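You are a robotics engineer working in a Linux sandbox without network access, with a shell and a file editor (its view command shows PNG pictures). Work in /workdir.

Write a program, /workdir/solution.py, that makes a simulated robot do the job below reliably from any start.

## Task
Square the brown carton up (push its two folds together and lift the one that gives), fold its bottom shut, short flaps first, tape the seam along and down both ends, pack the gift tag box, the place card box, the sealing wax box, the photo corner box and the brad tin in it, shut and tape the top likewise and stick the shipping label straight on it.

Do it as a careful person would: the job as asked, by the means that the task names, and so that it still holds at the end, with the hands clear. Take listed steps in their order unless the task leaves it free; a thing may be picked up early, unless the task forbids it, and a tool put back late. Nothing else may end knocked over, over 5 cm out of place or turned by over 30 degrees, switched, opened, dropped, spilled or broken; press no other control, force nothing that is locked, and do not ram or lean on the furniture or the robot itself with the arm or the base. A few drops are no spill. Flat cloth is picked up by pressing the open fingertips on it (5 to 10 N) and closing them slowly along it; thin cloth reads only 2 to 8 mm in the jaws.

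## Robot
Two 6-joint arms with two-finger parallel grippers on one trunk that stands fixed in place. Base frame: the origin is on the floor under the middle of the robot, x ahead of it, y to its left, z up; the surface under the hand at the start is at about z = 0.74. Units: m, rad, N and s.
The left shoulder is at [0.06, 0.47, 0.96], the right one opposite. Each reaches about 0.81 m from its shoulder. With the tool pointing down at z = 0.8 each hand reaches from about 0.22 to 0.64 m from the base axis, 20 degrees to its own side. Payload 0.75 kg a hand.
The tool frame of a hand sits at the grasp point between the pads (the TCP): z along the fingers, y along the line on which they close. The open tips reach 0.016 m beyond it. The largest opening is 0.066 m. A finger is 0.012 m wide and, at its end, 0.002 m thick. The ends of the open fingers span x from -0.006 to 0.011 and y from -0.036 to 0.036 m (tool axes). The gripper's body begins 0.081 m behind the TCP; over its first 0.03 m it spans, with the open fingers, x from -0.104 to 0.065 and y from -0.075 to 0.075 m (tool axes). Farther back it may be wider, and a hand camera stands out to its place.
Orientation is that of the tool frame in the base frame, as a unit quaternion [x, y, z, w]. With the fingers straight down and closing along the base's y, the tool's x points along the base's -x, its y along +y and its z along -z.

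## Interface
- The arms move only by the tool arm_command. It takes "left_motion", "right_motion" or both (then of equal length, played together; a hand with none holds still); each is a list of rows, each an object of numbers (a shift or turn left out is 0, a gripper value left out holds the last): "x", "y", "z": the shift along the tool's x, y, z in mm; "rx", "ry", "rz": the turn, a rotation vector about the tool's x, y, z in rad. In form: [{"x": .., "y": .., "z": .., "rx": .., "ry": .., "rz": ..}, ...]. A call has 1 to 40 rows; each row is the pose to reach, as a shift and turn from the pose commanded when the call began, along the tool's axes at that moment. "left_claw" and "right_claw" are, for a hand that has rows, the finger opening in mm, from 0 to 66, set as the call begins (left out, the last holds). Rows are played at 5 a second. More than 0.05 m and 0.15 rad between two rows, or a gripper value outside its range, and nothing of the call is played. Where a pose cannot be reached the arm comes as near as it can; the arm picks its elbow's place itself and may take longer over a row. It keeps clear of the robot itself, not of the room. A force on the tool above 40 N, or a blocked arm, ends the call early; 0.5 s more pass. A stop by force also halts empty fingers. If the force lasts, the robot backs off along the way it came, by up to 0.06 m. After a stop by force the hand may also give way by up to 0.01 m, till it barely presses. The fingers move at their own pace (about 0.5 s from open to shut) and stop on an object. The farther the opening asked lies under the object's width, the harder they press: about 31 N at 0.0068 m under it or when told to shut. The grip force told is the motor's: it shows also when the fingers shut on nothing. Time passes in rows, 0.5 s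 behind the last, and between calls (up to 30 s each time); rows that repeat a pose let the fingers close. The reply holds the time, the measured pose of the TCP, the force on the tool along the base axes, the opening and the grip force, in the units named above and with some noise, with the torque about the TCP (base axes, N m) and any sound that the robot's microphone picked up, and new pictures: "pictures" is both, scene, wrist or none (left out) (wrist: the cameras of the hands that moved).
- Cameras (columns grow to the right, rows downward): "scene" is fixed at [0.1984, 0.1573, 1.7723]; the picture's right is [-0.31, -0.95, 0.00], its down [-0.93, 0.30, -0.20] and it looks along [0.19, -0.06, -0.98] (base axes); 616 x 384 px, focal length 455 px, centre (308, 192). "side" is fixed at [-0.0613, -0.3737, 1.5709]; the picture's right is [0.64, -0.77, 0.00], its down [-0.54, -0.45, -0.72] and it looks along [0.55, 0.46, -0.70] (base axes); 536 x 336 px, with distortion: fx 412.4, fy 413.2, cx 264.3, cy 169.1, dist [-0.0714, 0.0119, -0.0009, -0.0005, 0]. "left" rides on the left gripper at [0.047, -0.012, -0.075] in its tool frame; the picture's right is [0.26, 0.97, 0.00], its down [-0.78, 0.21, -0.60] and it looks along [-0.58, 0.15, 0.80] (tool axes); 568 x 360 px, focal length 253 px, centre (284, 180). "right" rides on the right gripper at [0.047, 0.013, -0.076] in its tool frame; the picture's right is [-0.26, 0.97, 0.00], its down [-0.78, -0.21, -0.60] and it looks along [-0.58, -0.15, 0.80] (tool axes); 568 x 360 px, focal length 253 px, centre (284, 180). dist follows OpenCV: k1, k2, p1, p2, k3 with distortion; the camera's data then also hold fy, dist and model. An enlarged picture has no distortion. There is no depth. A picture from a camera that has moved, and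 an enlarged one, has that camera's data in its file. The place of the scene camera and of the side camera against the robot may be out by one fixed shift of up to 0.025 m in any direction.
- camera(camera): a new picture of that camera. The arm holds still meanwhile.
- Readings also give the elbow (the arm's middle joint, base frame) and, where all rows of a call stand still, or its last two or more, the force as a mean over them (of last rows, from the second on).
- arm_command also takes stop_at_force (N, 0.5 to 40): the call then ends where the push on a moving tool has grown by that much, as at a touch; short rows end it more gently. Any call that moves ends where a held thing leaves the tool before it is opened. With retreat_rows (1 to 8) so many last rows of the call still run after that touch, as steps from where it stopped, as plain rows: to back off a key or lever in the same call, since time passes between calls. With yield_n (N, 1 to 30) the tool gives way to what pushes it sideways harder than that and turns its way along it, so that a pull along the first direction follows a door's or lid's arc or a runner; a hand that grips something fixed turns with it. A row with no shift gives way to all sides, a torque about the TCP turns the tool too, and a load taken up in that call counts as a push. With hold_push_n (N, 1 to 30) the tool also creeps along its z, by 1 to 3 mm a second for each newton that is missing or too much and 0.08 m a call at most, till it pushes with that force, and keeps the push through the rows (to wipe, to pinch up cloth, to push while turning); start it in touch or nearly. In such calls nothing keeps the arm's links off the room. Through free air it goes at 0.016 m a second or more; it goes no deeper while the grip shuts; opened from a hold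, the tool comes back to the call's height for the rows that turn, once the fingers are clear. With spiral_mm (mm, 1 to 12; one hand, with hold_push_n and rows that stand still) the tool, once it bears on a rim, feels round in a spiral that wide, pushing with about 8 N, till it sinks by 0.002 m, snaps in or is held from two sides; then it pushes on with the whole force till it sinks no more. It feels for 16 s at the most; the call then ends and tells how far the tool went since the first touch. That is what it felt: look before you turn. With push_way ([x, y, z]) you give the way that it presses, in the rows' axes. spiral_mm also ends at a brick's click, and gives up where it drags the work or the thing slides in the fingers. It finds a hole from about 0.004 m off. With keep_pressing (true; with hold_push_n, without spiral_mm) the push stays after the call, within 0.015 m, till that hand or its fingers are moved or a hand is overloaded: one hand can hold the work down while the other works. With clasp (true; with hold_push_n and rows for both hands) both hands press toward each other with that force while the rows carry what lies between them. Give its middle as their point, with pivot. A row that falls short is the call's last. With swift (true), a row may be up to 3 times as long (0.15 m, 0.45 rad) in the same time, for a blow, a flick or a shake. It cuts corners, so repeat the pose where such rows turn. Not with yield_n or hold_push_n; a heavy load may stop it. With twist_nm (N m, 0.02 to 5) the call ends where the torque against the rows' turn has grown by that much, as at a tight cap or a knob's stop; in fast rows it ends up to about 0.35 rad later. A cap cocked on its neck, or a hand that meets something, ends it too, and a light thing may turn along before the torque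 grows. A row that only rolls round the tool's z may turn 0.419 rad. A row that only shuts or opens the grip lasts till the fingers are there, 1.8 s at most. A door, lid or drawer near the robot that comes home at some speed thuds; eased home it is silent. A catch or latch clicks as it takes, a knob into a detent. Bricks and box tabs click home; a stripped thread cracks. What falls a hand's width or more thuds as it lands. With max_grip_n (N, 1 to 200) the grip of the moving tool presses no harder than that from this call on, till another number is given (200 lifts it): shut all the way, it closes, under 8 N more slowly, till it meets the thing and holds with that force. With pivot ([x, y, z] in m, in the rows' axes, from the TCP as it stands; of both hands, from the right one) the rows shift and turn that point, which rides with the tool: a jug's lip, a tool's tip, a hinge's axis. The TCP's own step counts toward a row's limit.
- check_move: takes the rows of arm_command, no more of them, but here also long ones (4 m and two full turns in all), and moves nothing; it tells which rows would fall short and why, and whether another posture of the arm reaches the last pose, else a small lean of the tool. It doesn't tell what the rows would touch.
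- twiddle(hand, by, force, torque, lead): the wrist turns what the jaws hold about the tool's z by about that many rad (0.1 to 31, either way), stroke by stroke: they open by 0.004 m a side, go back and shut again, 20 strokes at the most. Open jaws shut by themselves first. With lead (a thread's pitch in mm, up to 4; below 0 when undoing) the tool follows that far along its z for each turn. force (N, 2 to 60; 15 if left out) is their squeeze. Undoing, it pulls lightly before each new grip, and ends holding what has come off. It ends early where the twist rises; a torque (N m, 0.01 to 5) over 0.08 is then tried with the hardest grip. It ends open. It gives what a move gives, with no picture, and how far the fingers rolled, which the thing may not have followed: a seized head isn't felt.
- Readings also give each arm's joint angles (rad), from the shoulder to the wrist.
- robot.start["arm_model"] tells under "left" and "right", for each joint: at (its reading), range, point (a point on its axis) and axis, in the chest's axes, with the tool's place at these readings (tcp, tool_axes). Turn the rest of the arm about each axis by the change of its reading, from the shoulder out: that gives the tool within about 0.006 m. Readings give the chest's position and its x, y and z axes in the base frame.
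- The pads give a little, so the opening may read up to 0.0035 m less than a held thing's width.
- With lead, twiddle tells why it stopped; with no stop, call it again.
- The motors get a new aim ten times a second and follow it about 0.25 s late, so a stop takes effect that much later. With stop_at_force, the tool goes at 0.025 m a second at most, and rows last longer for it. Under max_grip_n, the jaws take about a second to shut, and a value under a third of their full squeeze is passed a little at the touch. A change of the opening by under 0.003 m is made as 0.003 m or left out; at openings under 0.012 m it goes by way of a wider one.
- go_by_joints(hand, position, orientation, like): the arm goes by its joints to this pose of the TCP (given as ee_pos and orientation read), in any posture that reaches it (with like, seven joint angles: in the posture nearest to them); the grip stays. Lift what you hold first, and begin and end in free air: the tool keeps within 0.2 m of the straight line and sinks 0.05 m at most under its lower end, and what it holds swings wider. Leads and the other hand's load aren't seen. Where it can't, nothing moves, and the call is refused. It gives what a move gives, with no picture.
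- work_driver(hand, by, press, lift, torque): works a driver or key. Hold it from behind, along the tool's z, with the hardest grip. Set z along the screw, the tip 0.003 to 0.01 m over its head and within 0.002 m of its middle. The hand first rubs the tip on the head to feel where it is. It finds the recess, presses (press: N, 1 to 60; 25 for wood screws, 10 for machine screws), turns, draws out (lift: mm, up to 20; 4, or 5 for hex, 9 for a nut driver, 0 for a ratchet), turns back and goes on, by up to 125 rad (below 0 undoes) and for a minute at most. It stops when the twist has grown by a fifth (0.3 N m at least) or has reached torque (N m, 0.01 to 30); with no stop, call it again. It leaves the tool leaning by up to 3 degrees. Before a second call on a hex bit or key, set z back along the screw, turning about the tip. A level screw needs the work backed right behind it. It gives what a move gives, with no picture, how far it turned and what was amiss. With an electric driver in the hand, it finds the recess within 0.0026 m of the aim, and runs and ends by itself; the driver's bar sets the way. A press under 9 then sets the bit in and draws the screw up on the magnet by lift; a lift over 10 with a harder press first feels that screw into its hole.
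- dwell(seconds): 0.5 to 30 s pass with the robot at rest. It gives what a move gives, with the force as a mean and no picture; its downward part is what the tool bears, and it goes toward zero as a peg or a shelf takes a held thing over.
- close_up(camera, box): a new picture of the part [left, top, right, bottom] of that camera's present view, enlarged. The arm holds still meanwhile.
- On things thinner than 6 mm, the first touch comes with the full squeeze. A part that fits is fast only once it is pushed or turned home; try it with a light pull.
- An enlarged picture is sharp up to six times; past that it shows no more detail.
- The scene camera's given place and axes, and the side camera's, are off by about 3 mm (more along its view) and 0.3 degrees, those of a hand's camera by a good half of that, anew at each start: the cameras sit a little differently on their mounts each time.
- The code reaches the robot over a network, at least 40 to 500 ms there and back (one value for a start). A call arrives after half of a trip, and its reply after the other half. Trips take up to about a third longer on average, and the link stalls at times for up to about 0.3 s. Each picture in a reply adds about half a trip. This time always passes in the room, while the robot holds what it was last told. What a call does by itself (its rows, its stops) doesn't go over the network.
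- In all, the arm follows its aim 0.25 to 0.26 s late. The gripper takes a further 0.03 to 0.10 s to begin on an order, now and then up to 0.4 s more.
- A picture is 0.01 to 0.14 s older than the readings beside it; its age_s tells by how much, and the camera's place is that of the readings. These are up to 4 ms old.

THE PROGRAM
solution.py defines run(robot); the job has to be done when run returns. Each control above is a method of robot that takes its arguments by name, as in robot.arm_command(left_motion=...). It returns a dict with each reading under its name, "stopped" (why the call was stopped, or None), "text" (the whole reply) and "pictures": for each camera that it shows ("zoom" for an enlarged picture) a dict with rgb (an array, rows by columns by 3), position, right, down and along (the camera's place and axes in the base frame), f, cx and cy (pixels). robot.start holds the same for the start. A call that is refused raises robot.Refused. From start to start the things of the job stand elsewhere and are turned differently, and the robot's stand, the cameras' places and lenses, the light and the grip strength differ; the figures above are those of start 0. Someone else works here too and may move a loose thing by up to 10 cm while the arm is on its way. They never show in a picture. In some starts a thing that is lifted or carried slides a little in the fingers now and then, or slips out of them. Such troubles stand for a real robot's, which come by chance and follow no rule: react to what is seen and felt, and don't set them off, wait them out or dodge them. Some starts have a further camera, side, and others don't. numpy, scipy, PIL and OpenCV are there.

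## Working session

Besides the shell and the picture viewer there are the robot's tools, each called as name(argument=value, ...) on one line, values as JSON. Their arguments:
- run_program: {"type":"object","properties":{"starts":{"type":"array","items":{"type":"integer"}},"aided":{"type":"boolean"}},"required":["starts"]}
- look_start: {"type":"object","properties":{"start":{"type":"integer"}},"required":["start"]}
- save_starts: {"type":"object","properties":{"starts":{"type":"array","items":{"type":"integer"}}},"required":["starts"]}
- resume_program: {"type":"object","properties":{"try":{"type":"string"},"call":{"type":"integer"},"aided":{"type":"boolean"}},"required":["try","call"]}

Start 0 reads:
clock: 0.0
left_ee_pos: [0.4244, 0.4114, 1.02]
left_orientation: [0.0, 1.0, 0.001, -0.004]
left_wrist_force: [-0.9, 1.1, -0.8]
left_ft_torque: [0.02, 0.01, 0.0]
left_width: 0.066
left_grip_force: 0.0
left_joint angles: [0.159, 0.045, 0.0, 1.649, 0.0, 1.456, 0.159]
left_elbow: [0.1319, 0.4579, 1.2569]
right_ee_pos: [0.2882, -0.0343, 1.0442]
right_orientation: [-0.002, 1.0, -0.006, -0.003]
right_wrist_force: [-0.5, 0.1, 0.5]
right_ft_torque: [0.03, 0.01, 0.0]
right_width: 0.066
right_grip_force: 0.0
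right_joint angles: [1.089, 0.513, 0.0, 0.883, 0.0, 1.759, 1.086]
right_elbow: [0.152, -0.2931, 1.1921]
chest position: [-0.0001, -0.0001, 0.9599]
chest axes: [[1.0, 0.0, 0.0], [0.0, 1.0, 0.0], [0.0, 0.0, 1.0]]
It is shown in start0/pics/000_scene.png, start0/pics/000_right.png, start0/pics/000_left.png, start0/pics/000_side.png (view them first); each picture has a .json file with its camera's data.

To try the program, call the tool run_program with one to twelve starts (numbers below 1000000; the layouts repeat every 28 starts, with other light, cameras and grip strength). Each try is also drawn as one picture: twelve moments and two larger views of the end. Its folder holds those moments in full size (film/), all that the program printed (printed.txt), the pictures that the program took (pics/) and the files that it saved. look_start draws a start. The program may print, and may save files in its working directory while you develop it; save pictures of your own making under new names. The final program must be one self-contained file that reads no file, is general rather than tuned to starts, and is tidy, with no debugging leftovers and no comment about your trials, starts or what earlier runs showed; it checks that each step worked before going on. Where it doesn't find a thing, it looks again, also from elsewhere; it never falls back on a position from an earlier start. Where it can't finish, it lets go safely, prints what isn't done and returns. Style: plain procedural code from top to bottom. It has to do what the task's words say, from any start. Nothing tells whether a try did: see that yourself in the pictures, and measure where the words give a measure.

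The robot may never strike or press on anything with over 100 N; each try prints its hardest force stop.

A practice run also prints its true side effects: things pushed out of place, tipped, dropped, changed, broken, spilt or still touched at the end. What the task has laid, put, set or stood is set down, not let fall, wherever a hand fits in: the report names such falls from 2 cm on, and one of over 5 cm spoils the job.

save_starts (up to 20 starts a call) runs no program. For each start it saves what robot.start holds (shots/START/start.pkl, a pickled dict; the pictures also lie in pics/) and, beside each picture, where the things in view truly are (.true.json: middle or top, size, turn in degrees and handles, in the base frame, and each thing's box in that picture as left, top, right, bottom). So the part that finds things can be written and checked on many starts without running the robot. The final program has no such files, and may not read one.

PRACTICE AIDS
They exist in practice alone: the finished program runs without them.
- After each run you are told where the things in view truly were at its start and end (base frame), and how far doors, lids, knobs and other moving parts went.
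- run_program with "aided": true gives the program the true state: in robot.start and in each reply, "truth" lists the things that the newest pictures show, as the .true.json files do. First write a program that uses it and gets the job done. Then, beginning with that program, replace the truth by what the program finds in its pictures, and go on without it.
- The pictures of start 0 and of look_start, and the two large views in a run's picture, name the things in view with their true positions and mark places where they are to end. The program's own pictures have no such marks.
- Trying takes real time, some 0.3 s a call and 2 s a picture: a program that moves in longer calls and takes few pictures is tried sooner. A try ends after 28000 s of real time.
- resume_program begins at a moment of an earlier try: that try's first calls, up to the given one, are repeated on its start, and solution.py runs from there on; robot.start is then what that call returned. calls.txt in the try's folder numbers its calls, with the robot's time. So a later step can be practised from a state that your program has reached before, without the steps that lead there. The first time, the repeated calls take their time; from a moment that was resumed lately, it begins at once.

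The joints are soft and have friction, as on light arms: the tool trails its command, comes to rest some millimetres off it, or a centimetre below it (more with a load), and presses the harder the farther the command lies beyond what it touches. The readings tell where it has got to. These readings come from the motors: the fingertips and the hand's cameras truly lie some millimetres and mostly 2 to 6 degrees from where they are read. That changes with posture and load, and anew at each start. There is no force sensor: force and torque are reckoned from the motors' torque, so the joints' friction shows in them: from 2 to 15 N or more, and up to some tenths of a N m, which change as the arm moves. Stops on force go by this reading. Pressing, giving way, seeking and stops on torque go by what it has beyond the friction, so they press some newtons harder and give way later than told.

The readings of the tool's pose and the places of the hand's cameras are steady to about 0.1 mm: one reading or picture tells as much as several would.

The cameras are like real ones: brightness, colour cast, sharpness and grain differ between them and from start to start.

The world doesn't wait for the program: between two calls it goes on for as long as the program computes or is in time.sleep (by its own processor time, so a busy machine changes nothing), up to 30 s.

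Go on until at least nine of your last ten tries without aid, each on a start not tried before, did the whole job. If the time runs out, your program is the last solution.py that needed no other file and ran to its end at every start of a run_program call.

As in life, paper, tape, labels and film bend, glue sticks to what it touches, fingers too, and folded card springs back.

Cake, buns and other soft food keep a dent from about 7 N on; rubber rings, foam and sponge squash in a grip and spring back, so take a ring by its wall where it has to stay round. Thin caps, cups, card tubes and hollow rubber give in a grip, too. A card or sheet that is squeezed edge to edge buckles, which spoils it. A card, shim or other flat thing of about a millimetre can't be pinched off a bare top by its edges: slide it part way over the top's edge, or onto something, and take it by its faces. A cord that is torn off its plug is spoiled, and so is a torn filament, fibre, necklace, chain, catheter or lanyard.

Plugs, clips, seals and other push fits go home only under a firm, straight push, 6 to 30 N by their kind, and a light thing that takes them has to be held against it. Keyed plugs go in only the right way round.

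```bash
cd /workdir; ls -laR . | head -50; nproc; free -g; python3 -V; python3 -c "import numpy, scipy, cv2, PIL; print(numpy.__version__, scipy.__version__, cv2.__version__, PIL.__version__)"; pip list 2>/dev/null
```

```text
.:
total 16
drwxr-xr-x  4 agent agent 4096 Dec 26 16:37 .
drwxr-xr-x 22 root  root  4096 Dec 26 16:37 ..
drwxr-xr-x  2 agent agent 4096 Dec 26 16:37 pics
drwxr-xr-x  3 agent agent 4096 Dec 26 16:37 start0

./pics:
total 8
drwxr-xr-x 2 agent agent 4096 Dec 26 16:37 .
drwxr-xr-x 4 agent agent 4096 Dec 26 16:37 ..

./start0:
total 12
drwxr-xr-x 3 agent agent 4096 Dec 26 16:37 .
drwxr-xr-x 4 agent agent 4096 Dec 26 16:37 ..
drwxr-xr-x 2 agent agent 4096 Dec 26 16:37 pics

./start0/pics:
total 1336
drwxr-xr-x 2 agent agent   4096 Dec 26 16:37 .
drwxr-xr-x 3 agent agent   4096 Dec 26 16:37 ..
-rw-r--r-- 1 agent agent    198 Jan  1  1970 000_left.json
-rw-r--r-- 1 agent agent 318710 Jan  1  1970 000_left.png
-rw-r--r-- 1 agent agent    199 Jan  1  1970 000_right.json
-rw-r--r-- 1 agent agent 280959 Jan  1  1970 000_right.png
-rw-r--r-- 1 agent agent    197 Jan  1  1970 000_scene.json
-rw-r--r-- 1 agent agent 400902 Jan  1  1970 000_scene.png
-rw-r--r-- 1 agent agent    280 Jan  1  1970 000_side.json
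-rw-r--r-- 1 agent agent 336730 Jan  1  1970 000_side.png
2
               total        used        free      shared  buff/cache   available
Mem:               3           0           3           0           0           3
Swap:              0           0           0
Python 3.13.15
2.3.5 1.16.1 4.12.0 12.3.0
```

View /workdir/start0/pics/000_scene.png

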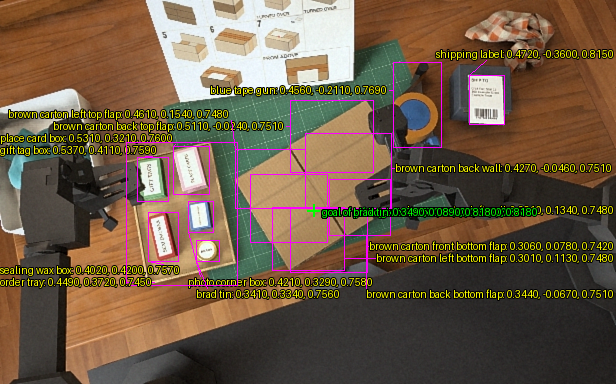

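View /workdir/start0/pics/000_side.png

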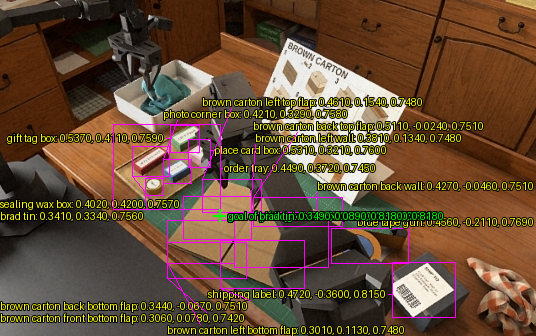

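View /workdir/start0/pics/000_left.png

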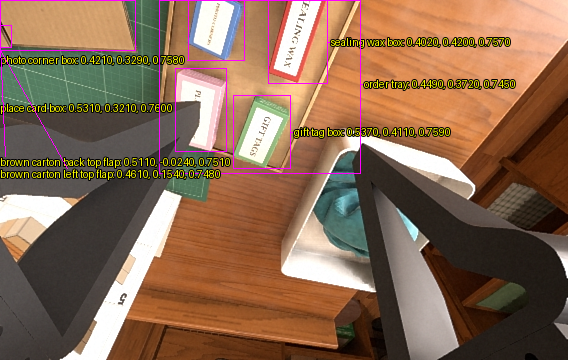

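View /workdir/start0/pics/000_right.png

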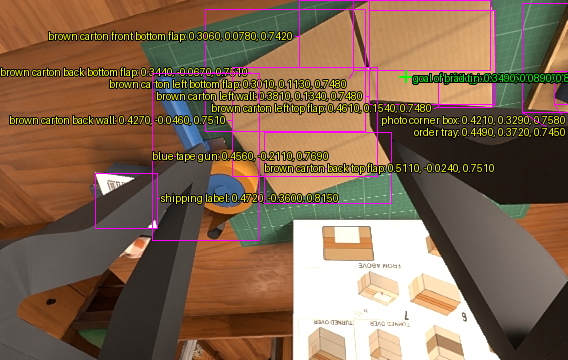

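save_starts(starts=[0,1,2,3,4,5,6,7,8,9,10,11,12,13,14,15,16,17,18,19])

```text
shots/0: start.pkl, pics/000_scene.true.json, pics/000_right.true.json, pics/000_left.true.json, pics/000_side.true.json
shots/1: start.pkl, pics/000_scene.true.json, pics/000_right.true.json, pics/000_left.true.json, pics/000_side.true.json
shots/2: start.pkl, pics/000_scene.true.json, pics/000_right.true.json, pics/000_left.true.json, pics/000_side.true.json
shots/3: start.pkl, pics/000_scene.true.json, pics/000_right.true.json, pics/000_left.true.json, pics/000_side.true.json
shots/4: start.pkl, pics/000_scene.true.json, pics/000_right.true.json, pics/000_left.true.json, pics/000_side.true.json
shots/5: start.pkl, pics/000_scene.true.json, pics/000_right.true.json, pics/000_left.true.json, pics/000_side.true.json
shots/6: start.pkl, pics/000_scene.true.json, pics/000_right.true.json, pics/000_left.true.json, pics/000_side.true.json
shots/7: start.pkl, pics/000_scene.true.json, pics/000_right.true.json, pics/000_left.true.json, pics/000_side.true.json
shots/8: start.pkl, pics/000_scene.true.json, pics/000_right.true.json, pics/000_left.true.json, pics/000_side.true.json
shots/9: start.pkl, pics/000_scene.true.json, pics/000_right.true.json, pics/000_left.true.json, pics/000_side.true.json
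shots/10: start.pkl, pics/000_scene.true.json, pics/000_right.true.json, pics/000_left.true.json, pics/000_side.true.json
shots/11: start.pkl, pics/000_scene.true.json, pics/000_right.true.json, pics/000_left.true.json, pics/000_side.true.json
shots/12: start.pkl, pics/000_scene.true.json, pics/000_right.true.json, pics/000_left.true.json, pics/000_side.true.json
shots/13: start.pkl, pics/000_scene.true.json, pics/000_right.true.json, pics/000_left.true.json, pics/000_side.true.json
shots/14: start.pkl, pics/000_scene.true.json, pics/000_right.true.json, pics/000_left.true.json, pics/000_side.true.json
shots/15: start.pkl, pics/000_scene.true.json, pics/000_right.true.json, pics/000_left.true.json, pics/000_side.true.json
shots/16: start.pkl, pics/000_scene.true.json, pics/000_right.true.json, pics/000_left.true.json, pics/000_side.true.json
shots/17: start.pkl, pics/000_scene.true.json, pics/000_right.true.json, pics/000_left.true.json, pics/000_side.true.json
shots/18: start.pkl, pics/000_scene.true.json, pics/000_right.true.json, pics/000_left.true.json, pics/000_side.true.json
shots/19: start.pkl, pics/000_scene.true.json, pics/000_right.true.json, pics/000_left.true.json, pics/000_side.true.json
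```

```bash
cd /workdir; cat start0/pics/*.json; ls -R shots | head -40
```

```text
{"position": [0.3779, 0.3986, 1.0965], "right": [-0.2546, 0.9671, 0.0032], "down": [0.7801, 0.2033, 0.5917], "along": [0.5716, 0.1531, -0.8062], "f": 252.8, "cx": 284.0, "cy": 180.0, "age_s": 0.026}{"position": [0.2414, -0.0207, 1.1203], "right": [0.2543, 0.9671, -0.013], "down": [0.7793, -0.197, 0.5947], "along": [0.5726, -0.1613, -0.8038], "f": 252.8, "cx": 284.0, "cy": 180.0, "age_s": 0.038}{"position": [0.1984, 0.1573, 1.7723], "right": [-0.306, -0.952, 0.0], "down": [-0.9319, 0.2995, -0.2045], "along": [0.1947, -0.0626, -0.9789], "f": 454.8, "cx": 308.0, "cy": 192.0, "age_s": 0.042}{"position": [-0.0613, -0.3737, 1.5709], "right": [0.6376, -0.7704, 0.0], "down": [-0.5383, -0.4455, -0.7154], "along": [0.5511, 0.4561, -0.6987], "f": 412.4, "cx": 264.3, "cy": 169.1, "fy": 413.2, "dist": [-0.0714, 0.0119, -0.0009, -0.0005, 0], "model": "radial", "age_s": 0.046}shots:
0
1
10
11
12
13
14
15
16
17
18
19
2
3
4
5
6
7
8
9

shots/0:
pics
start.pkl

shots/0/pics:
000_left.json
000_left.png
000_left.true.json
000_right.json
000_right.png
000_right.true.json
000_scene.json
000_scene.png
000_scene.true.json
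000_side.json
000_side.png
000_side.true.json
```

```bash
cd /workdir; cat shots/0/pics/000_scene.true.json | python3 -c "
import json,sys
d=json.load(sys.stdin)
print(type(d))
for t in (d if isinstance(d,list) else d.items()): print(t)
"; python3 -c "
import pickle
s=pickle.load(open('shots/0/start.pkl','rb'))
for k,v in s.items():
    if k=='pictures':
        for c,p in v.items(): print(c,{a:(b if a!='rgb' else b.shape) for a,b in p.items()})
    else: print(k,repr(v))
"
```

```text
<class 'dict'>
('time_s', 0.0)
('things', [{'name': 'gift tag box', 'centre': [0.537, 0.411, 0.759], 'size': [0.052, 0.09, 0.028], 'yaw': -97.0, 'tilt': 0, 'foot_top_z': [0.745, 0.773], 'box': [137, 157, 168, 201]}, {'name': 'brown carton inside', 'top': [0.349, 0.089, 0.818], 'size': [0.208, 0.138], 'yaw': -76.0}, {'name': 'place card box', 'centre': [0.531, 0.321, 0.76], 'size': [0.055, 0.095, 0.03], 'yaw': -91.0, 'tilt': 0, 'foot_top_z': [0.745, 0.775], 'box': [173, 146, 209, 194]}, {'name': 'sealing wax box', 'centre': [0.402, 0.42, 0.757], 'size': [0.04, 0.1, 0.024], 'yaw': -91.0, 'tilt': 0, 'foot_top_z': [0.745, 0.769], 'box': [148, 212, 178, 261]}, {'name': 'photo corner box', 'centre': [0.421, 0.329, 0.758], 'size': [0.045, 0.06, 0.026], 'yaw': -97.0, 'tilt': 0, 'foot_top_z': [0.745, 0.771], 'box': [188, 201, 213, 232]}, {'name': 'brad tin', 'centre': [0.341, 0.334, 0.756], 'size': [0.046, 0.046, 0.022], 'yaw': -94.0, 'tilt': 0, 'foot_top_z': [0.745, 0.767], 'box': [196, 240, 219, 261]}, {'name': 'shipping label', 'centre': [0.472, -0.36, 0.815], 'size': [0.076, 0.114, 0.0], 'yaw': -111.0, 'tilt': 0, 'foot_top_z': [0.814, 0.816], 'box': [469, 75, 504, 124]}, {'name': 'order tray', 'centre': [0.449, 0.372, 0.745], 'size': [0.2, 0.29, 0.011], 'yaw': -94.0, 'tilt': 0, 'foot_top_z':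 [0.74, 0.751], 'box': [126, 142, 237, 285]}, {'name': 'brown carton back bottom flap', 'centre': [0.344, -0.067, 0.751], 'handles': [[0.324, -0.109, 0.751]], 'moves': 'turns', 'axis': [0.25, -0.97, 0.0], 'pivot': [0.381, -0.058, 0.751], 'now': 0.0, 'shut_open': [90.0, 0.0], 'box': [329, 179, 390, 235]}, {'name': 'brown carton back wall', 'centre': [0.427, -0.046, 0.751], 'moves': 'turns', 'axis': [-0.97, -0.25, 0.0], 'pivot': [0.455, -0.152, 0.749], 'now': 178.0, 'shut_open': [90.0, 0.0], 'box': [305, 133, 391, 208]}, {'name': 'brown carton front bottom flap', 'centre': [0.306, 0.078, 0.742], 'handles': [[0.269, 0.105, 0.742]], 'moves': 'turns', 'axis': [-0.25, 0.97, 0.0], 'pivot': [0.343, 0.088, 0.742], 'now': 0.0, 'shut_open': [90.0, 0.0], 'box': [290, 208, 367, 272]}, {'name': 'brown carton left bottom flap', 'centre': [0.301, 0.113, 0.748], 'handles': [[0.279, 0.083, 0.749]], 'moves': 'turns', 'axis': [0.25, -0.97, 0.03], 'pivot': [0.338, 0.123, 0.748], 'now': 0.0, 'shut_open': [90.0, 0.0], 'box': [272, 207, 344, 270]}, {'name': 'brown carton left wall', 'centre': [0.381, 0.134, 0.748], 'moves': 'turns', 'axis': [-0.97, -0.25, 0.0], 'pivot': [0.4, 0.061, 0.749], 'now': 2.0, 'shut_open': [90.0, 0.0], 'box': [250, 174, 327, 242]}, {'name': 'brown carton back top flap', 'centre': [0.511, -0.024, 0.751], 'handles': [[0.54, -0.017, 0.751]], 'moves': 'turns', 'axis': [-0.25, 0.97, 0.0], 'pivot': [0.474, -0.034, 0.751], 'now': 0.0, 'shut_open': [90.0, 0.0], 'box': [290, 100, 373, 172]}, {'name': 'blue tape gun', 'centre': [0.456, -0.211, 0.769], 'size': [0.307, 0.125, 0.058], 'yaw': -1.0, 'tilt': 0, 'foot_top_z': [0.74, 0.798], 'handles': [[0.362, -0.227, 0.769]], 'box': [393, 62, 441, 147]}, {'name': 'brown carton left top flap', 'centre': [0.461, 0.154, 0.748], 'handles':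 [[0.49, 0.162, 0.748]], 'moves': 'turns', 'axis': [-0.25, 0.97, -0.03], 'pivot': [0.424, 0.145, 0.748], 'now': 0.0, 'shut_open': [90.0, 0.0], 'box': [235, 149, 305, 208]}])
stopped None
text 'clock: 0.0\nleft_ee_pos: [0.4244, 0.4114, 1.02]\nleft_orientation: [0.0, 1.0, 0.001, -0.004]\nleft_wrist_force: [-0.9, 1.1, -0.8]\nleft_ft_torque: [0.02, 0.01, 0.0]\nleft_width: 0.066\nleft_grip_force: 0.0\nleft_joint angles: [0.159, 0.045, 0.0, 1.649, 0.0, 1.456, 0.159]\nleft_elbow: [0.1319, 0.4579, 1.2569]\nright_ee_pos: [0.2882, -0.0343, 1.0442]\nright_orientation: [-0.002, 1.0, -0.006, -0.003]\nright_wrist_force: [-0.5, 0.1, 0.5]\nright_ft_torque: [0.03, 0.01, 0.0]\nright_width: 0.066\nright_grip_force: 0.0\nright_joint angles: [1.089, 0.513, 0.0, 0.883, 0.0, 1.759, 1.086]\nright_elbow: [0.152, -0.2931, 1.1921]\nchest position: [-0.0001, -0.0001, 0.9599]\nchest axes: [[1.0, 0.0, 0.0], [0.0, 1.0, 0.0], [0.0, 0.0, 1.0]]'
clock 0.0
left_ee_pos [0.4244, 0.4114, 1.02]
left_orientation [0.0, 1.0, 0.001, -0.004]
left_wrist_force [-0.9, 1.1, -0.8]
left_ft_torque [0.02, 0.01, 0.0]
left_width 0.066
left_grip_force 0.0
left_joint angles [0.159, 0.045, 0.0, 1.649, 0.0, 1.456, 0.159]
left_elbow [0.1319, 0.4579, 1.2569]
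right_ee_pos [0.2882, -0.0343, 1.0442]
right_orientation [-0.002, 1.0, -0.006, -0.003]
right_wrist_force [-0.5, 0.1, 0.5]
right_ft_torque [0.03, 0.01, 0.0]
right_width 0.066
right_grip_force 0.0
right_joint angles [1.089, 0.513, 0.0, 0.883, 0.0, 1.759, 1.086]
right_elbow [0.152, -0.2931, 1.1921]
chest position [-0.0001, -0.0001, 0.9599]
chest axes [[1.0, 0.0, 0.0], [0.0, 1.0, 0.0], [0.0, 0.0, 1.0]]
scene {'position': array([0.1984, 0.1573, 1.7723]), 'right': array([-0.306, -0.952,  0.   ]), 'down': array([-0.9319,  0.2995, -0.2045]), 'along': array([ 0.1947, -0.0626, -0.9789]), 'f': 454.8, 'cx': 308.0, 'cy': 192.0, 'age_s': 0.042, 'rgb': (384, 616, 3)}
right {'position': array([ 0.2414, -0.0207,  1.1203]), 'right': array([ 0.2543,  0.9671, -0.013 ]), 'down': array([ 0.7793, -0.197 ,  0.5947]), 'along': array([ 0.5726, -0.1613, -0.8038]), 'f': 252.8, 'cx': 284.0, 'cy': 180.0, 'age_s': 0.038, 'rgb': (360, 568, 3)}
left {'position': array([0.3779, 0.3986, 1.0965]), 'right': array([-0.2546,  0.9671,  0.0032]), 'down': array([0.7801, 0.2033, 0.5917]), 'along': array([ 0.5716,  0.1531, -0.8062]), 'f': 252.8, 'cx': 284.0, 'cy': 180.0, 'age_s': 0.026, 'rgb': (360, 568, 3)}
side {'position': array([-0.0613, -0.3737,  1.5709]), 'right': array([ 0.6376, -0.7704,  0.    ]), 'down': array([-0.5383, -0.4455, -0.7154]), 'along': array([ 0.5511,  0.4561, -0.6987]), 'f': 412.4, 'cx': 264.3, 'cy': 169.1, 'fy': 413.2, 'dist': array([-0.0714,  0.0119, -0.0009, -0.0005,  0.    ]), 'model': 'radial', 'age_s': 0.046, 'rgb': (336, 536, 3)}
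arm_model {'left': {'at': [0.1597, 0.04503, 0.0, 1.64986, -0.00017, 1.45473, 0.15848], 'range': [[-3.05433, 3.05433], [-1.81514, 1.22173], [0.0, 0.0], [0.03491, 3.10669], [-3.05433, 3.05433], [-1.8326, 2.19911], [-3.05433, 3.05433]], 'point': [[0.06, 0.47, -0.048], [0.06, 0.47, 0.0], [0.06, 0.47, 0.0], [0.1321, 0.4584, 0.297], [0.328, 0.4268, 0.2722], [0.426, 0.4111, 0.2599], [0.4251, 0.4112, 0.1551]], 'axis': [[0.0, 0.0, -1.0], [0.159, 0.9873, 0.0], [0.0, 0.0, 0.0], [0.159, 0.9873, 0.0], [-0.9797, 0.1578, 0.1238], [0.159, 0.9873, 0.0001], [0.008, -0.0014, 1.0]], 'slides': [False, False, False, False, False, False, False], 'tcp': [0.4245, 0.4113, 0.0601], 'tool_axes': [[-1.0, 0.0003, 0.0072], [0.0003, 1.0, 0.0014], [-0.0072, 0.0014, -1.0]]}, 'right': {'at': [1.08856, 0.51365, 0.0, 0.88261, 0.00052, 1.75912, 1.0849], 'range': [[-3.05433, 3.05433], [-1.81514, 1.22173], [0.0, 0.0], [0.03491, 3.10669], [-3.05433, 3.05433], [-1.8326, 2.19911], [-3.05433, 3.05433]], 'point': [[0.06, -0.47, -0.0481], [0.06, -0.47, 0.0], [0.06, -0.47, 0.0], [0.1524, -0.2935, 0.232], [0.2438, -0.119, 0.2668], [0.2894, -0.0317, 0.2841], [0.2887, -0.0329, 0.1794]], 'axis': [[0.0, 0.0, 1.0], [-0.886, 0.4638, 0.0], [0.0, 0.0, 0.0], [-0.886, 0.4638, 0.0], [0.4567, 0.8725, 0.1737], [-0.886, 0.4637, 0.0006], [-0.0069, -0.0118, -0.9999]], 'slides': [False, False, False, False, False, False, False], 'tcp': [0.2881, -0.0341, 0.0844], 'tool_axes': [[-1.0, -0.003, 0.0061], [-0.003, 0.9999, -0.0118], [-0.0061, -0.0118, -0.9999]]}}
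```

```bash
cd /workdir; mkdir -p tmp; python3 -c "
from PIL import Image
ims=[Image.open(f'shots/{i}/pics/000_scene.png').convert('RGB') for i in range(20)]
print([im.size for im in ims])
for k in range(0,20,6):
    sub=ims[k:k+6]
    M=Image.new('RGB',(640*2,400*3))
    for j,im in enumerate(sub): M.paste(im,((j%2)*640,(j//2)*400))
    M.save(f'tmp/m{k}.png')
"
```

```text
[(616, 384), (616, 384), (616, 384), (616, 384), (616, 384), (616, 384), (616, 384), (616, 384), (616, 384), (616, 384), (616, 384), (616, 384), (616, 384), (616, 384), (616, 384), (616, 384), (616, 384), (616, 384), (616, 384), (616, 384)]
```

View /workdir/tmp/m0.png

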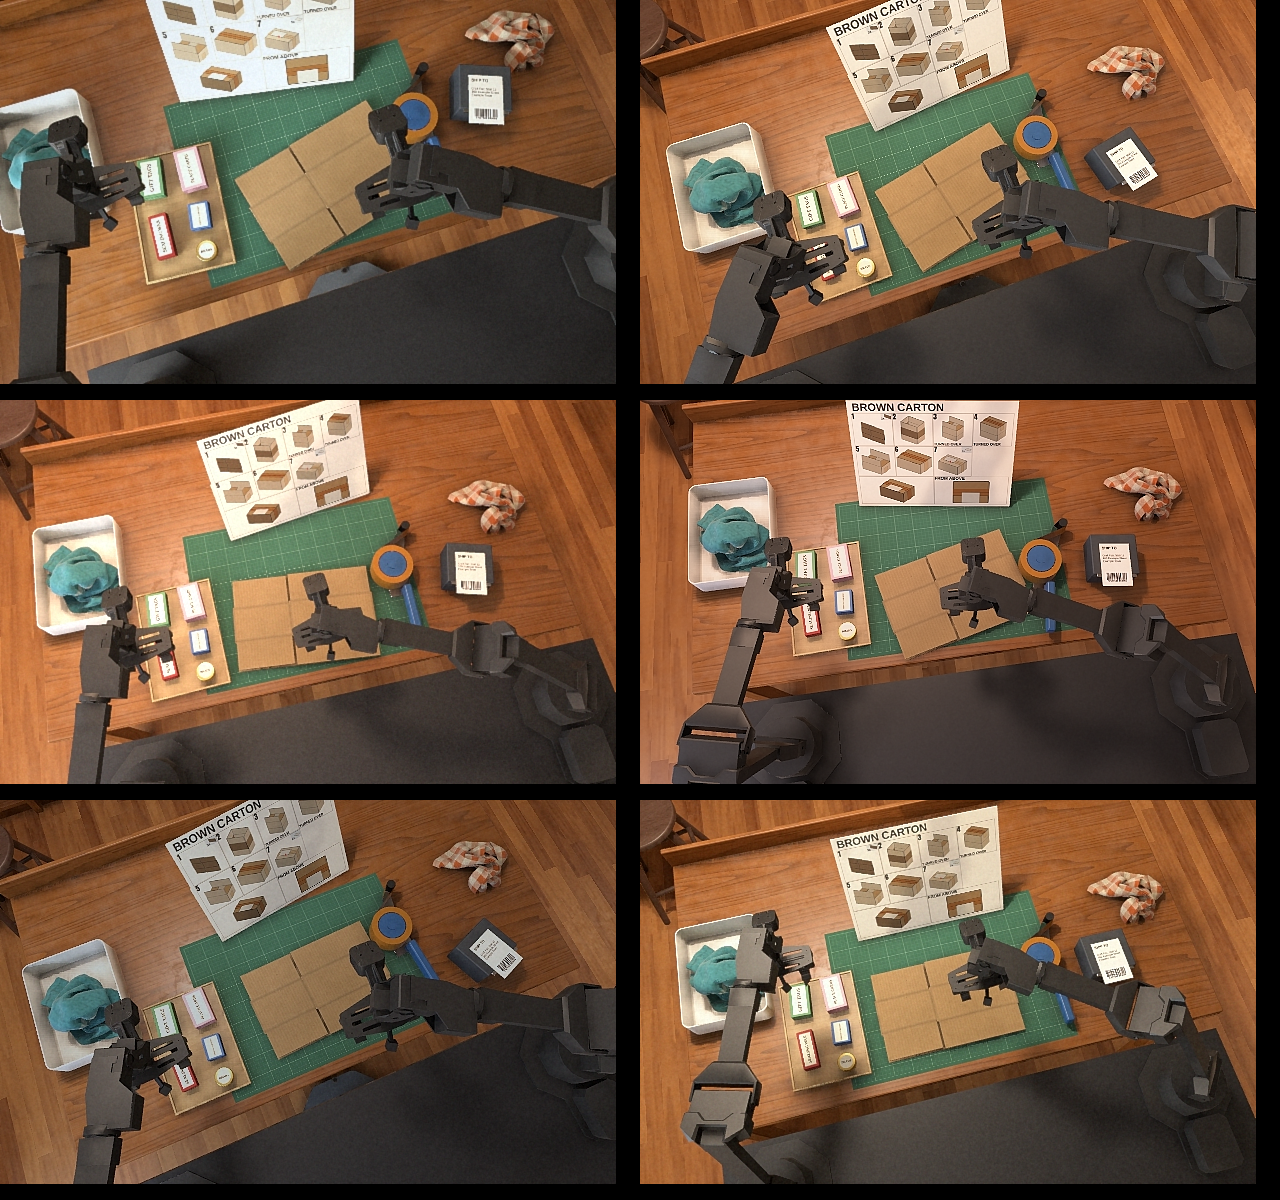

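View /workdir/tmp/m6.png

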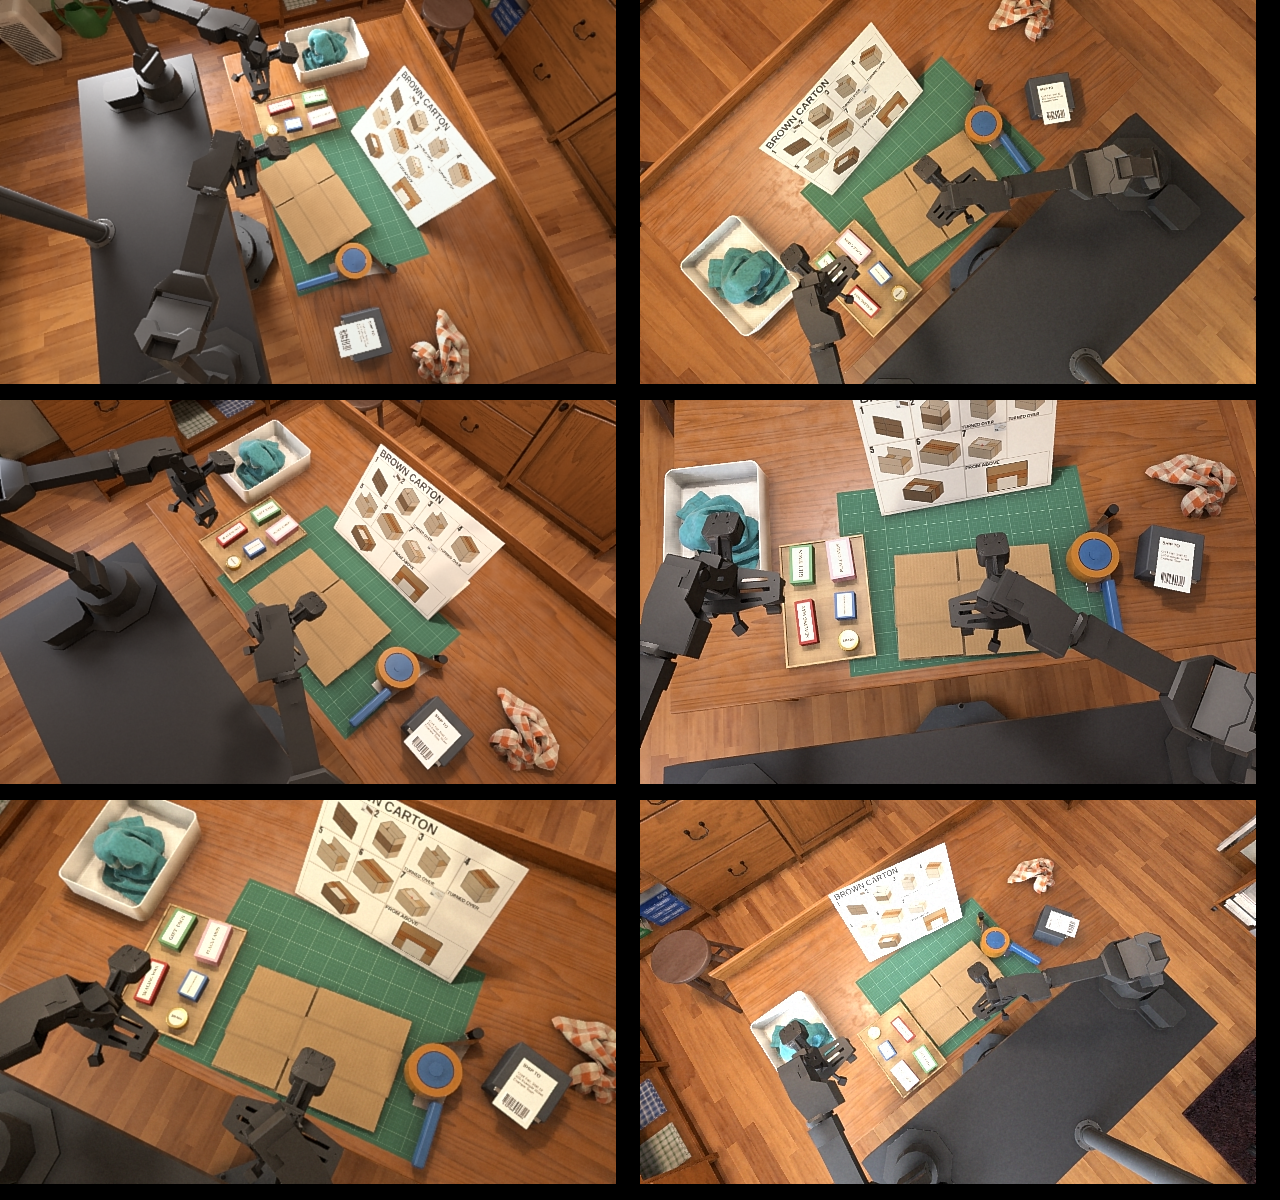

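View /workdir/tmp/m12.png

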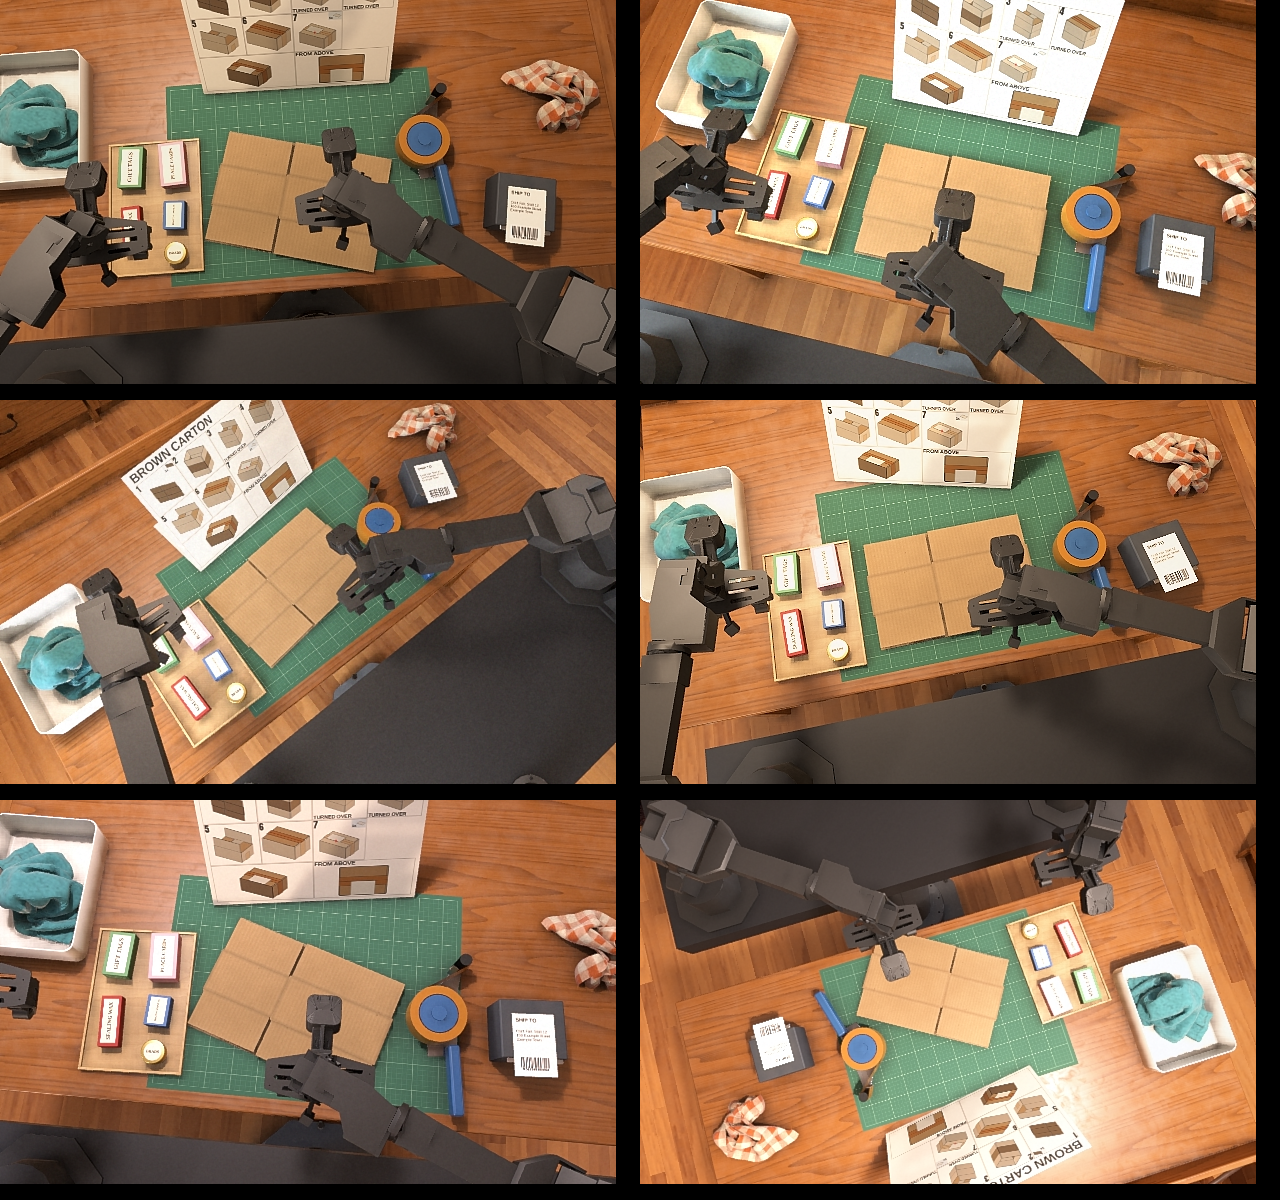

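save_starts(starts=[20,21,22,23,24,25,26,27,28,29,30,31,32,33,34,35,36,37,38,39])

```text
shots/20: start.pkl, pics/000_scene.true.json, pics/000_right.true.json, pics/000_left.true.json, pics/000_side.true.json
shots/21: start.pkl, pics/000_scene.true.json, pics/000_right.true.json, pics/000_left.true.json, pics/000_side.true.json
shots/22: start.pkl, pics/000_scene.true.json, pics/000_right.true.json, pics/000_left.true.json, pics/000_side.true.json
shots/23: start.pkl, pics/000_scene.true.json, pics/000_right.true.json, pics/000_left.true.json, pics/000_side.true.json
shots/24: start.pkl, pics/000_scene.true.json, pics/000_right.true.json, pics/000_left.true.json, pics/000_side.true.json
shots/25: start.pkl, pics/000_scene.true.json, pics/000_right.true.json, pics/000_left.true.json, pics/000_side.true.json
shots/26: start.pkl, pics/000_scene.true.json, pics/000_right.true.json, pics/000_left.true.json, pics/000_side.true.json
shots/27: start.pkl, pics/000_scene.true.json, pics/000_right.true.json, pics/000_left.true.json, pics/000_side.true.json
shots/28: start.pkl, pics/000_scene.true.json, pics/000_right.true.json, pics/000_left.true.json, pics/000_side.true.json
shots/29: start.pkl, pics/000_scene.true.json, pics/000_right.true.json, pics/000_left.true.json, pics/000_side.true.json
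shots/30: start.pkl, pics/000_scene.true.json, pics/000_right.true.json, pics/000_left.true.json, pics/000_side.true.json
shots/31: start.pkl, pics/000_scene.true.json, pics/000_right.true.json, pics/000_left.true.json, pics/000_side.true.json
shots/32: start.pkl, pics/000_scene.true.json, pics/000_right.true.json, pics/000_left.true.json, pics/000_side.true.json
shots/33: start.pkl, pics/000_scene.true.json, pics/000_right.true.json, pics/000_left.true.json, pics/000_side.true.json
shots/34: start.pkl, pics/000_scene.true.json, pics/000_right.true.json, pics/000_left.true.json, pics/000_side.true.json
shots/35: start.pkl, pics/000_scene.true.json, pics/000_right.true.json, pics/000_left.true.json, pics/000_side.true.json
shots/36: start.pkl, pics/000_scene.true.json, pics/000_right.true.json, pics/000_left.true.json, pics/000_side.true.json
shots/37: start.pkl, pics/000_scene.true.json, pics/000_right.true.json, pics/000_left.true.json, pics/000_side.true.json
shots/38: start.pkl, pics/000_scene.true.json, pics/000_right.true.json, pics/000_left.true.json, pics/000_side.true.json
shots/39: start.pkl, pics/000_scene.true.json, pics/000_right.true.json, pics/000_left.true.json, pics/000_side.true.json
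```

```bash
cd /workdir; cat > tmp/tab.py <<'E'
import json,pickle,glob,numpy as np
def things(i):
    d={}
    for f in glob.glob(f'shots/{i}/pics/*.true.json'):
        for t in json.load(open(f))['things']: d[t['name']]=t
    return d
if __name__=='__main__':
  for i in range(40):
    d=things(i); s=pickle.load(open(f'shots/{i}/start.pkl','rb'))
    def g(n):
        t=d.get(n)
        if not t: return '-'
        return f"{t.get('centre',t.get('top'))} {t.get('yaw')}"
    print(i, 'in',g('brown carton inside'),d.get('brown carton inside',{}).get('size'),'gun',g('blue tape gun'),'lab',g('shipping label'),'tray',g('order tray'), list(s['pictures']), s['chest position'], np.round(s['pictures']['scene']['position'],2), s['pictures']['scene']['f'])
  names=set()
  for i in range(40): names|=set(things(i))
  print(names)
E
python3 tmp/tab.py
```

```text
0 in [0.349, 0.089, 0.818] -76.0 [0.208, 0.138] gun [0.456, -0.211, 0.769] -1.0 lab [0.472, -0.36, 0.815] -111.0 tray [0.449, 0.372, 0.745] -94.0 ['scene', 'right', 'left', 'side'] [-0.0001, -0.0001, 0.9599] [0.2  0.16 1.77] 454.8
1 in [0.377, 0.023, 0.818] -77.0 [0.208, 0.138] gun - lab [0.352, -0.47, 0.815] -78.0 tray [0.434, 0.286, 0.745] -89.0 ['scene', 'right', 'left', 'side'] [-0.0, 0.0001, 0.9601] [0.22 0.06 1.77] 399.0
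2 in [0.371, 0.145, 0.818] -96.0 [0.208, 0.138] gun - lab [0.409, -0.375, 0.815] -106.0 tray - ['scene', 'right', 'left', 'side'] [-0.0002, 0.0, 0.96] [0.01 0.16 2.08] 527.5
3 in [0.343, 0.118, 0.818] -77.0 [0.208, 0.138] gun - lab [0.397, -0.362, 0.815] -98.0 tray [0.436, 0.39, 0.745] -89.0 ['scene', 'right', 'left', 'side'] [0.0, 0.0001, 0.9599] [0.   0.13 2.09] 527.5
4 in [0.406, 0.057, 0.818] -87.0 [0.208, 0.138] gun - lab [0.345, -0.457, 0.815] -67.0 tray [0.435, 0.345, 0.745] -90.0 ['scene', 'right', 'left', 'side'] [-0.0, -0.0, 0.96] [0.21 0.11 1.79] 399.1
5 in [0.388, 0.09, 0.818] -90.0 [0.208, 0.138] gun [0.446, -0.265, 0.769] 0.0 lab [0.414, -0.425, 0.815] -90.0 tray [0.435, 0.345, 0.745] -90.0 ['scene', 'right', 'left', 'side'] [0.0, -0.0, 0.9598] [-0.02  0.11  2.08] 527.5
6 in [0.387, 0.005, 0.818] -76.0 [0.208, 0.138] gun - lab [0.439, -0.502, 0.815] -94.0 tray [0.493, 0.28, 0.745] -90.0 ['scene', 'right', 'left', 'side'] [0.0002, -0.0001, 0.96] [ 0.34 -0.37  1.77] 308.8
7 in [0.381, 0.052, 0.818] -101.0 [0.208, 0.138] gun - lab [0.36, -0.463, 0.815] -125.0 tray [0.39, 0.286, 0.745] -90.0 ['scene', 'right', 'left', 'side'] [0.0001, -0.0, 0.96] [0.32 0.01 2.15] 467.9
8 in [0.438, 0.19, 0.818] -90.0 [0.208, 0.138] gun [0.496, -0.164, 0.769] 0.0 lab [0.464, -0.325, 0.815] -90.0 tray [0.485, 0.445, 0.745] -90.0 ['scene', 'right', 'left', 'side'] [0.0, 0.0, 0.9599] [ 0.2  -0.18  1.73] 356.7
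9 in [0.408, 0.027, 0.818] -93.0 [0.208, 0.138] gun - lab [0.456, -0.488, 0.815] -110.0 tray [0.493, 0.29, 0.745] -89.0 ['scene', 'right', 'left', 'side'] [-0.0002, 0.0, 0.9598] [0.23 0.03 1.79] 463.0
10 in [0.452, 0.114, 0.818] -87.0 [0.208, 0.138] gun - lab [0.566, -0.38, 0.815] -105.0 tray [0.527, 0.379, 0.745] -87.0 ['scene', 'right', 'left', 'side'] [-0.0001, -0.0001, 0.96] [ 0.27 -0.04  1.79] 489.4
11 in [0.388, 0.09, 0.818] -90.0 [0.208, 0.138] gun - lab [0.369, -0.461, 0.815] -60.0 tray - ['scene', 'right', 'left', 'side'] [-0.0001, 0.0002, 0.9599] [0.26 0.21 1.8 ] 279.8
12 in [0.403, 0.099, 0.818] -105.0 [0.208, 0.138] gun - lab [0.341, -0.435, 0.815] -102.0 tray [0.434, 0.327, 0.745] -90.0 ['scene', 'right', 'left', 'side'] [-0.0001, -0.0001, 0.9601] [0.24 0.01 1.79] 483.8
13 in [0.438, 0.09, 0.818] -90.0 [0.208, 0.138] gun - lab [0.464, -0.425, 0.815] -90.0 tray [0.485, 0.345, 0.745] -90.0 ['scene', 'right', 'left', 'side'] [0.0003, -0.0, 0.96] [ 0.19 -0.04  1.77] 508.1
14 in [0.424, 0.157, 0.818] -83.0 [0.208, 0.138] gun [0.418, -0.193, 0.769] -6.0 lab [0.448, -0.367, 0.815] -113.0 tray [0.435, 0.395, 0.745] -90.0 ['scene', 'right', 'left', 'side'] [0.0, -0.0001, 0.9598] [0.16 0.27 1.74] 410.9
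15 in [0.394, 0.148, 0.818] -90.0 [0.208, 0.138] gun [0.413, -0.232, 0.769] 2.0 lab [0.365, -0.387, 0.815] -82.0 tray [0.432, 0.388, 0.745] -91.0 ['scene', 'right', 'left', 'side'] [-0.0001, 0.0001, 0.9599] [0.16 0.14 1.79] 477.8
16 in [0.431, 0.16, 0.818] -109.0 [0.208, 0.138] gun [0.408, -0.209, 0.769] 6.0 lab [0.396, -0.366, 0.815] -87.0 tray [0.431, 0.389, 0.745] -88.0 ['scene', 'right', 'left', 'side'] [0.0001, -0.0001, 0.96] [0.22 0.04 1.78] 527.5
17 in [0.451, 0.074, 0.818] -121.0 [0.208, 0.138] gun [0.52, -0.252, 0.769] 15.0 lab [0.474, -0.436, 0.815] -90.0 tray [0.482, 0.334, 0.745] -88.0 ['scene', 'right', 'left', 'side'] [-0.0, -0.0002, 0.96] [ 0.57 -0.    1.8 ] 389.7
18 in [0.38, 0.085, 0.818] -113.0 [0.208, 0.138] gun - lab [0.39, -0.417, 0.815] -109.0 tray [0.43, 0.331, 0.745] 88.0 ['scene', 'right', 'left', 'side'] [0.0001, 0.0, 0.9603] [0.18 0.1  1.77] 361.0
19 in [0.453, -0.033, 0.818] -82.0 [0.208, 0.138] gun - lab [0.486, -0.547, 0.815] -97.0 tray [0.535, 0.245, 0.745] -90.0 ['scene', 'right', 'left', 'side'] [-0.0001, -0.0, 0.9599] [0.32 0.07 1.8 ] 459.6
20 in [0.438, 0.051, 0.818] -101.0 [0.208, 0.138] gun [0.487, -0.289, 0.769] -2.0 lab [0.511, -0.458, 0.815] -91.0 tray - ['scene', 'right', 'left', 'side'] [-0.0001, -0.0001, 0.96] [0.2  0.16 1.97] 521.9
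21 in [0.394, 0.172, 0.818] -69.0 [0.208, 0.138] gun [0.519, -0.157, 0.769] 3.0 lab [0.509, -0.352, 0.815] -73.0 tray [0.471, 0.432, 0.745] -87.0 ['scene', 'right', 'left', 'side'] [-0.0001, 0.0001, 0.96] [0.18 0.1  1.78] 464.1
22 in [0.387, 0.094, 0.819] -93.0 [0.208, 0.138] gun [0.415, -0.242, 0.769] 0.0 lab [0.399, -0.458, 0.815] -75.0 tray [0.435, 0.345, 0.745] -90.0 ['scene', 'right', 'left', 'side'] [-0.0, -0.0, 0.9602] [ 0.11 -0.17  2.14] 527.5
23 in [0.364, 0.079, 0.818] -82.0 [0.208, 0.138] gun - lab [0.357, -0.417, 0.815] -86.0 tray [0.435, 0.345, 0.745] -90.0 ['scene', 'right', 'left', 'side'] [0.0001, -0.0, 0.9599] [0.17 0.04 1.78] 485.7
24 in [0.422, 0.115, 0.818] -91.0 [0.208, 0.138] gun - lab [0.437, -0.438, 0.815] -72.0 tray [0.48, 0.343, 0.745] -90.0 ['scene', 'right', 'left', 'side'] [0.0, 0.0, 0.96] [ 0.25 -0.09  1.79] 485.1
25 in [0.417, -0.029, 0.818] -81.0 [0.208, 0.138] gun - lab [0.525, -0.532, 0.815] -116.0 tray [0.485, 0.245, 0.745] -90.0 ['scene', 'right', 'left', 'side'] [0.0001, 0.0, 0.96] [ 0.31 -0.42  1.76] 332.5
26 in [0.362, 0.122, 0.818] -71.0 [0.208, 0.138] gun [0.414, -0.199, 0.769] -12.0 lab [0.483, -0.405, 0.815] -55.0 tray [0.443, 0.39, 0.745] -91.0 ['scene', 'right', 'left', 'side'] [-0.0001, -0.0003, 0.96] [0.19 0.09 1.82] 451.4
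27 in [0.434, 0.026, 0.818] -91.0 [0.208, 0.138] gun - lab [0.493, -0.509, 0.815] -73.0 tray [0.482, 0.288, 0.745] -93.0 ['scene', 'right', 'left', 'side'] [-0.0, -0.0002, 0.9599] [ 0.62 -0.04  1.83] 437.6
28 in [0.349, 0.089, 0.818] -76.0 [0.208, 0.138] gun - lab [0.472, -0.36, 0.815] -111.0 tray [0.449, 0.372, 0.745] -94.0 ['scene', 'right', 'left', 'side'] [0.0001, -0.0, 0.96] [0.25 0.14 1.79] 434.4
29 in [0.377, 0.023, 0.818] -77.0 [0.208, 0.138] gun - lab [0.352, -0.47, 0.815] -78.0 tray - ['scene', 'right', 'left', 'side'] [0.0, -0.0, 0.9598] [0.04 0.13 2.08] 527.5
30 in [0.371, 0.145, 0.818] -96.0 [0.208, 0.138] gun - lab [0.409, -0.375, 0.815] -106.0 tray [0.419, 0.39, 0.745] -88.0 ['scene', 'right', 'left', 'side'] [-0.0002, -0.0, 0.96] [ 0.21 -0.07  1.78] 447.0
31 in [0.343, 0.118, 0.818] -77.0 [0.208, 0.138] gun [0.41, -0.184, 0.769] -11.0 lab [0.397, -0.362, 0.815] -98.0 tray - ['scene', 'right', 'left', 'side'] [0.0, 0.0, 0.96] [0.11 0.23 1.74] 457.1
32 in [0.406, 0.058, 0.818] -87.0 [0.208, 0.138] gun - lab [0.345, -0.457, 0.815] -67.0 tray [0.435, 0.345, 0.745] -90.0 ['scene', 'right', 'left', 'side'] [0.0, -0.0001, 0.9601] [ 0.33 -0.31  1.79] 300.8
33 in [0.388, 0.09, 0.818] -90.0 [0.208, 0.138] gun - lab [0.414, -0.425, 0.815] -90.0 tray [0.435, 0.345, 0.745] -90.0 ['scene', 'right', 'left', 'side'] [-0.0001, 0.0002, 0.9601] [ 0.19 -0.03  1.79] 505.1
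34 in [0.387, 0.005, 0.818] -76.0 [0.208, 0.138] gun - lab [0.439, -0.502, 0.815] -94.0 tray [0.493, 0.281, 0.745] -90.0 ['scene', 'right', 'left', 'side'] [0.0001, -0.0, 0.9601] [ 0.26 -0.04  1.8 ] 428.3
35 in [0.381, 0.052, 0.818] -101.0 [0.208, 0.138] gun - lab [0.36, -0.463, 0.815] -125.0 tray [0.39, 0.286, 0.745] -90.0 ['scene', 'right', 'left', 'side'] [0.0, 0.0, 0.9599] [0.19 0.06 1.78] 406.7
36 in [0.438, 0.19, 0.818] -90.0 [0.208, 0.138] gun [0.496, -0.164, 0.769] 0.0 lab [0.464, -0.325, 0.815] -90.0 tray [0.485, 0.445, 0.745] -90.0 ['scene', 'right', 'left', 'side'] [-0.0, 0.0, 0.96] [0.29 0.05 1.79] 521.4
37 in [0.408, 0.027, 0.818] -93.0 [0.208, 0.138] gun - lab [0.456, -0.488, 0.815] -110.0 tray - ['scene', 'right', 'left', 'side'] [0.0001, 0.0001, 0.96] [ 0.56 -0.08  1.81] 407.5
38 in [0.452, 0.114, 0.818] -87.0 [0.208, 0.138] gun - lab [0.566, -0.38, 0.815] -105.0 tray [0.527, 0.379, 0.745] -87.0 ['scene', 'right', 'left', 'side'] [-0.0, -0.0, 0.96] [ 0.23 -0.02  1.78] 485.9
39 in [0.388, 0.09, 0.818] -90.0 [0.208, 0.138] gun - lab [0.369, -0.461, 0.815] -60.0 tray [0.389, 0.307, 0.745] 90.0 ['scene', 'right', 'left', 'side'] [0.0002, -0.0001, 0.9601] [-0.05  0.17  2.11] 527.5
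{'teal t-shirt', 'brown carton right bottom flap', 'brown carton front bottom flap', 'blue tape gun', 'photo corner box', 'brown carton right wall', 'brown carton front top flap', 'washing tub', 'brown carton', 'brown carton left bottom flap', 'brown carton back bottom flap', 'brown carton back top flap', 'brown carton left wall', 'shipping label', 'brown carton left top flap', 'brown carton back wall', 'brad tin', 'order tray', 'brown carton right top flap', 'sealing wax box', 'brown carton inside', 'place card box', 'gift tag box'}
```

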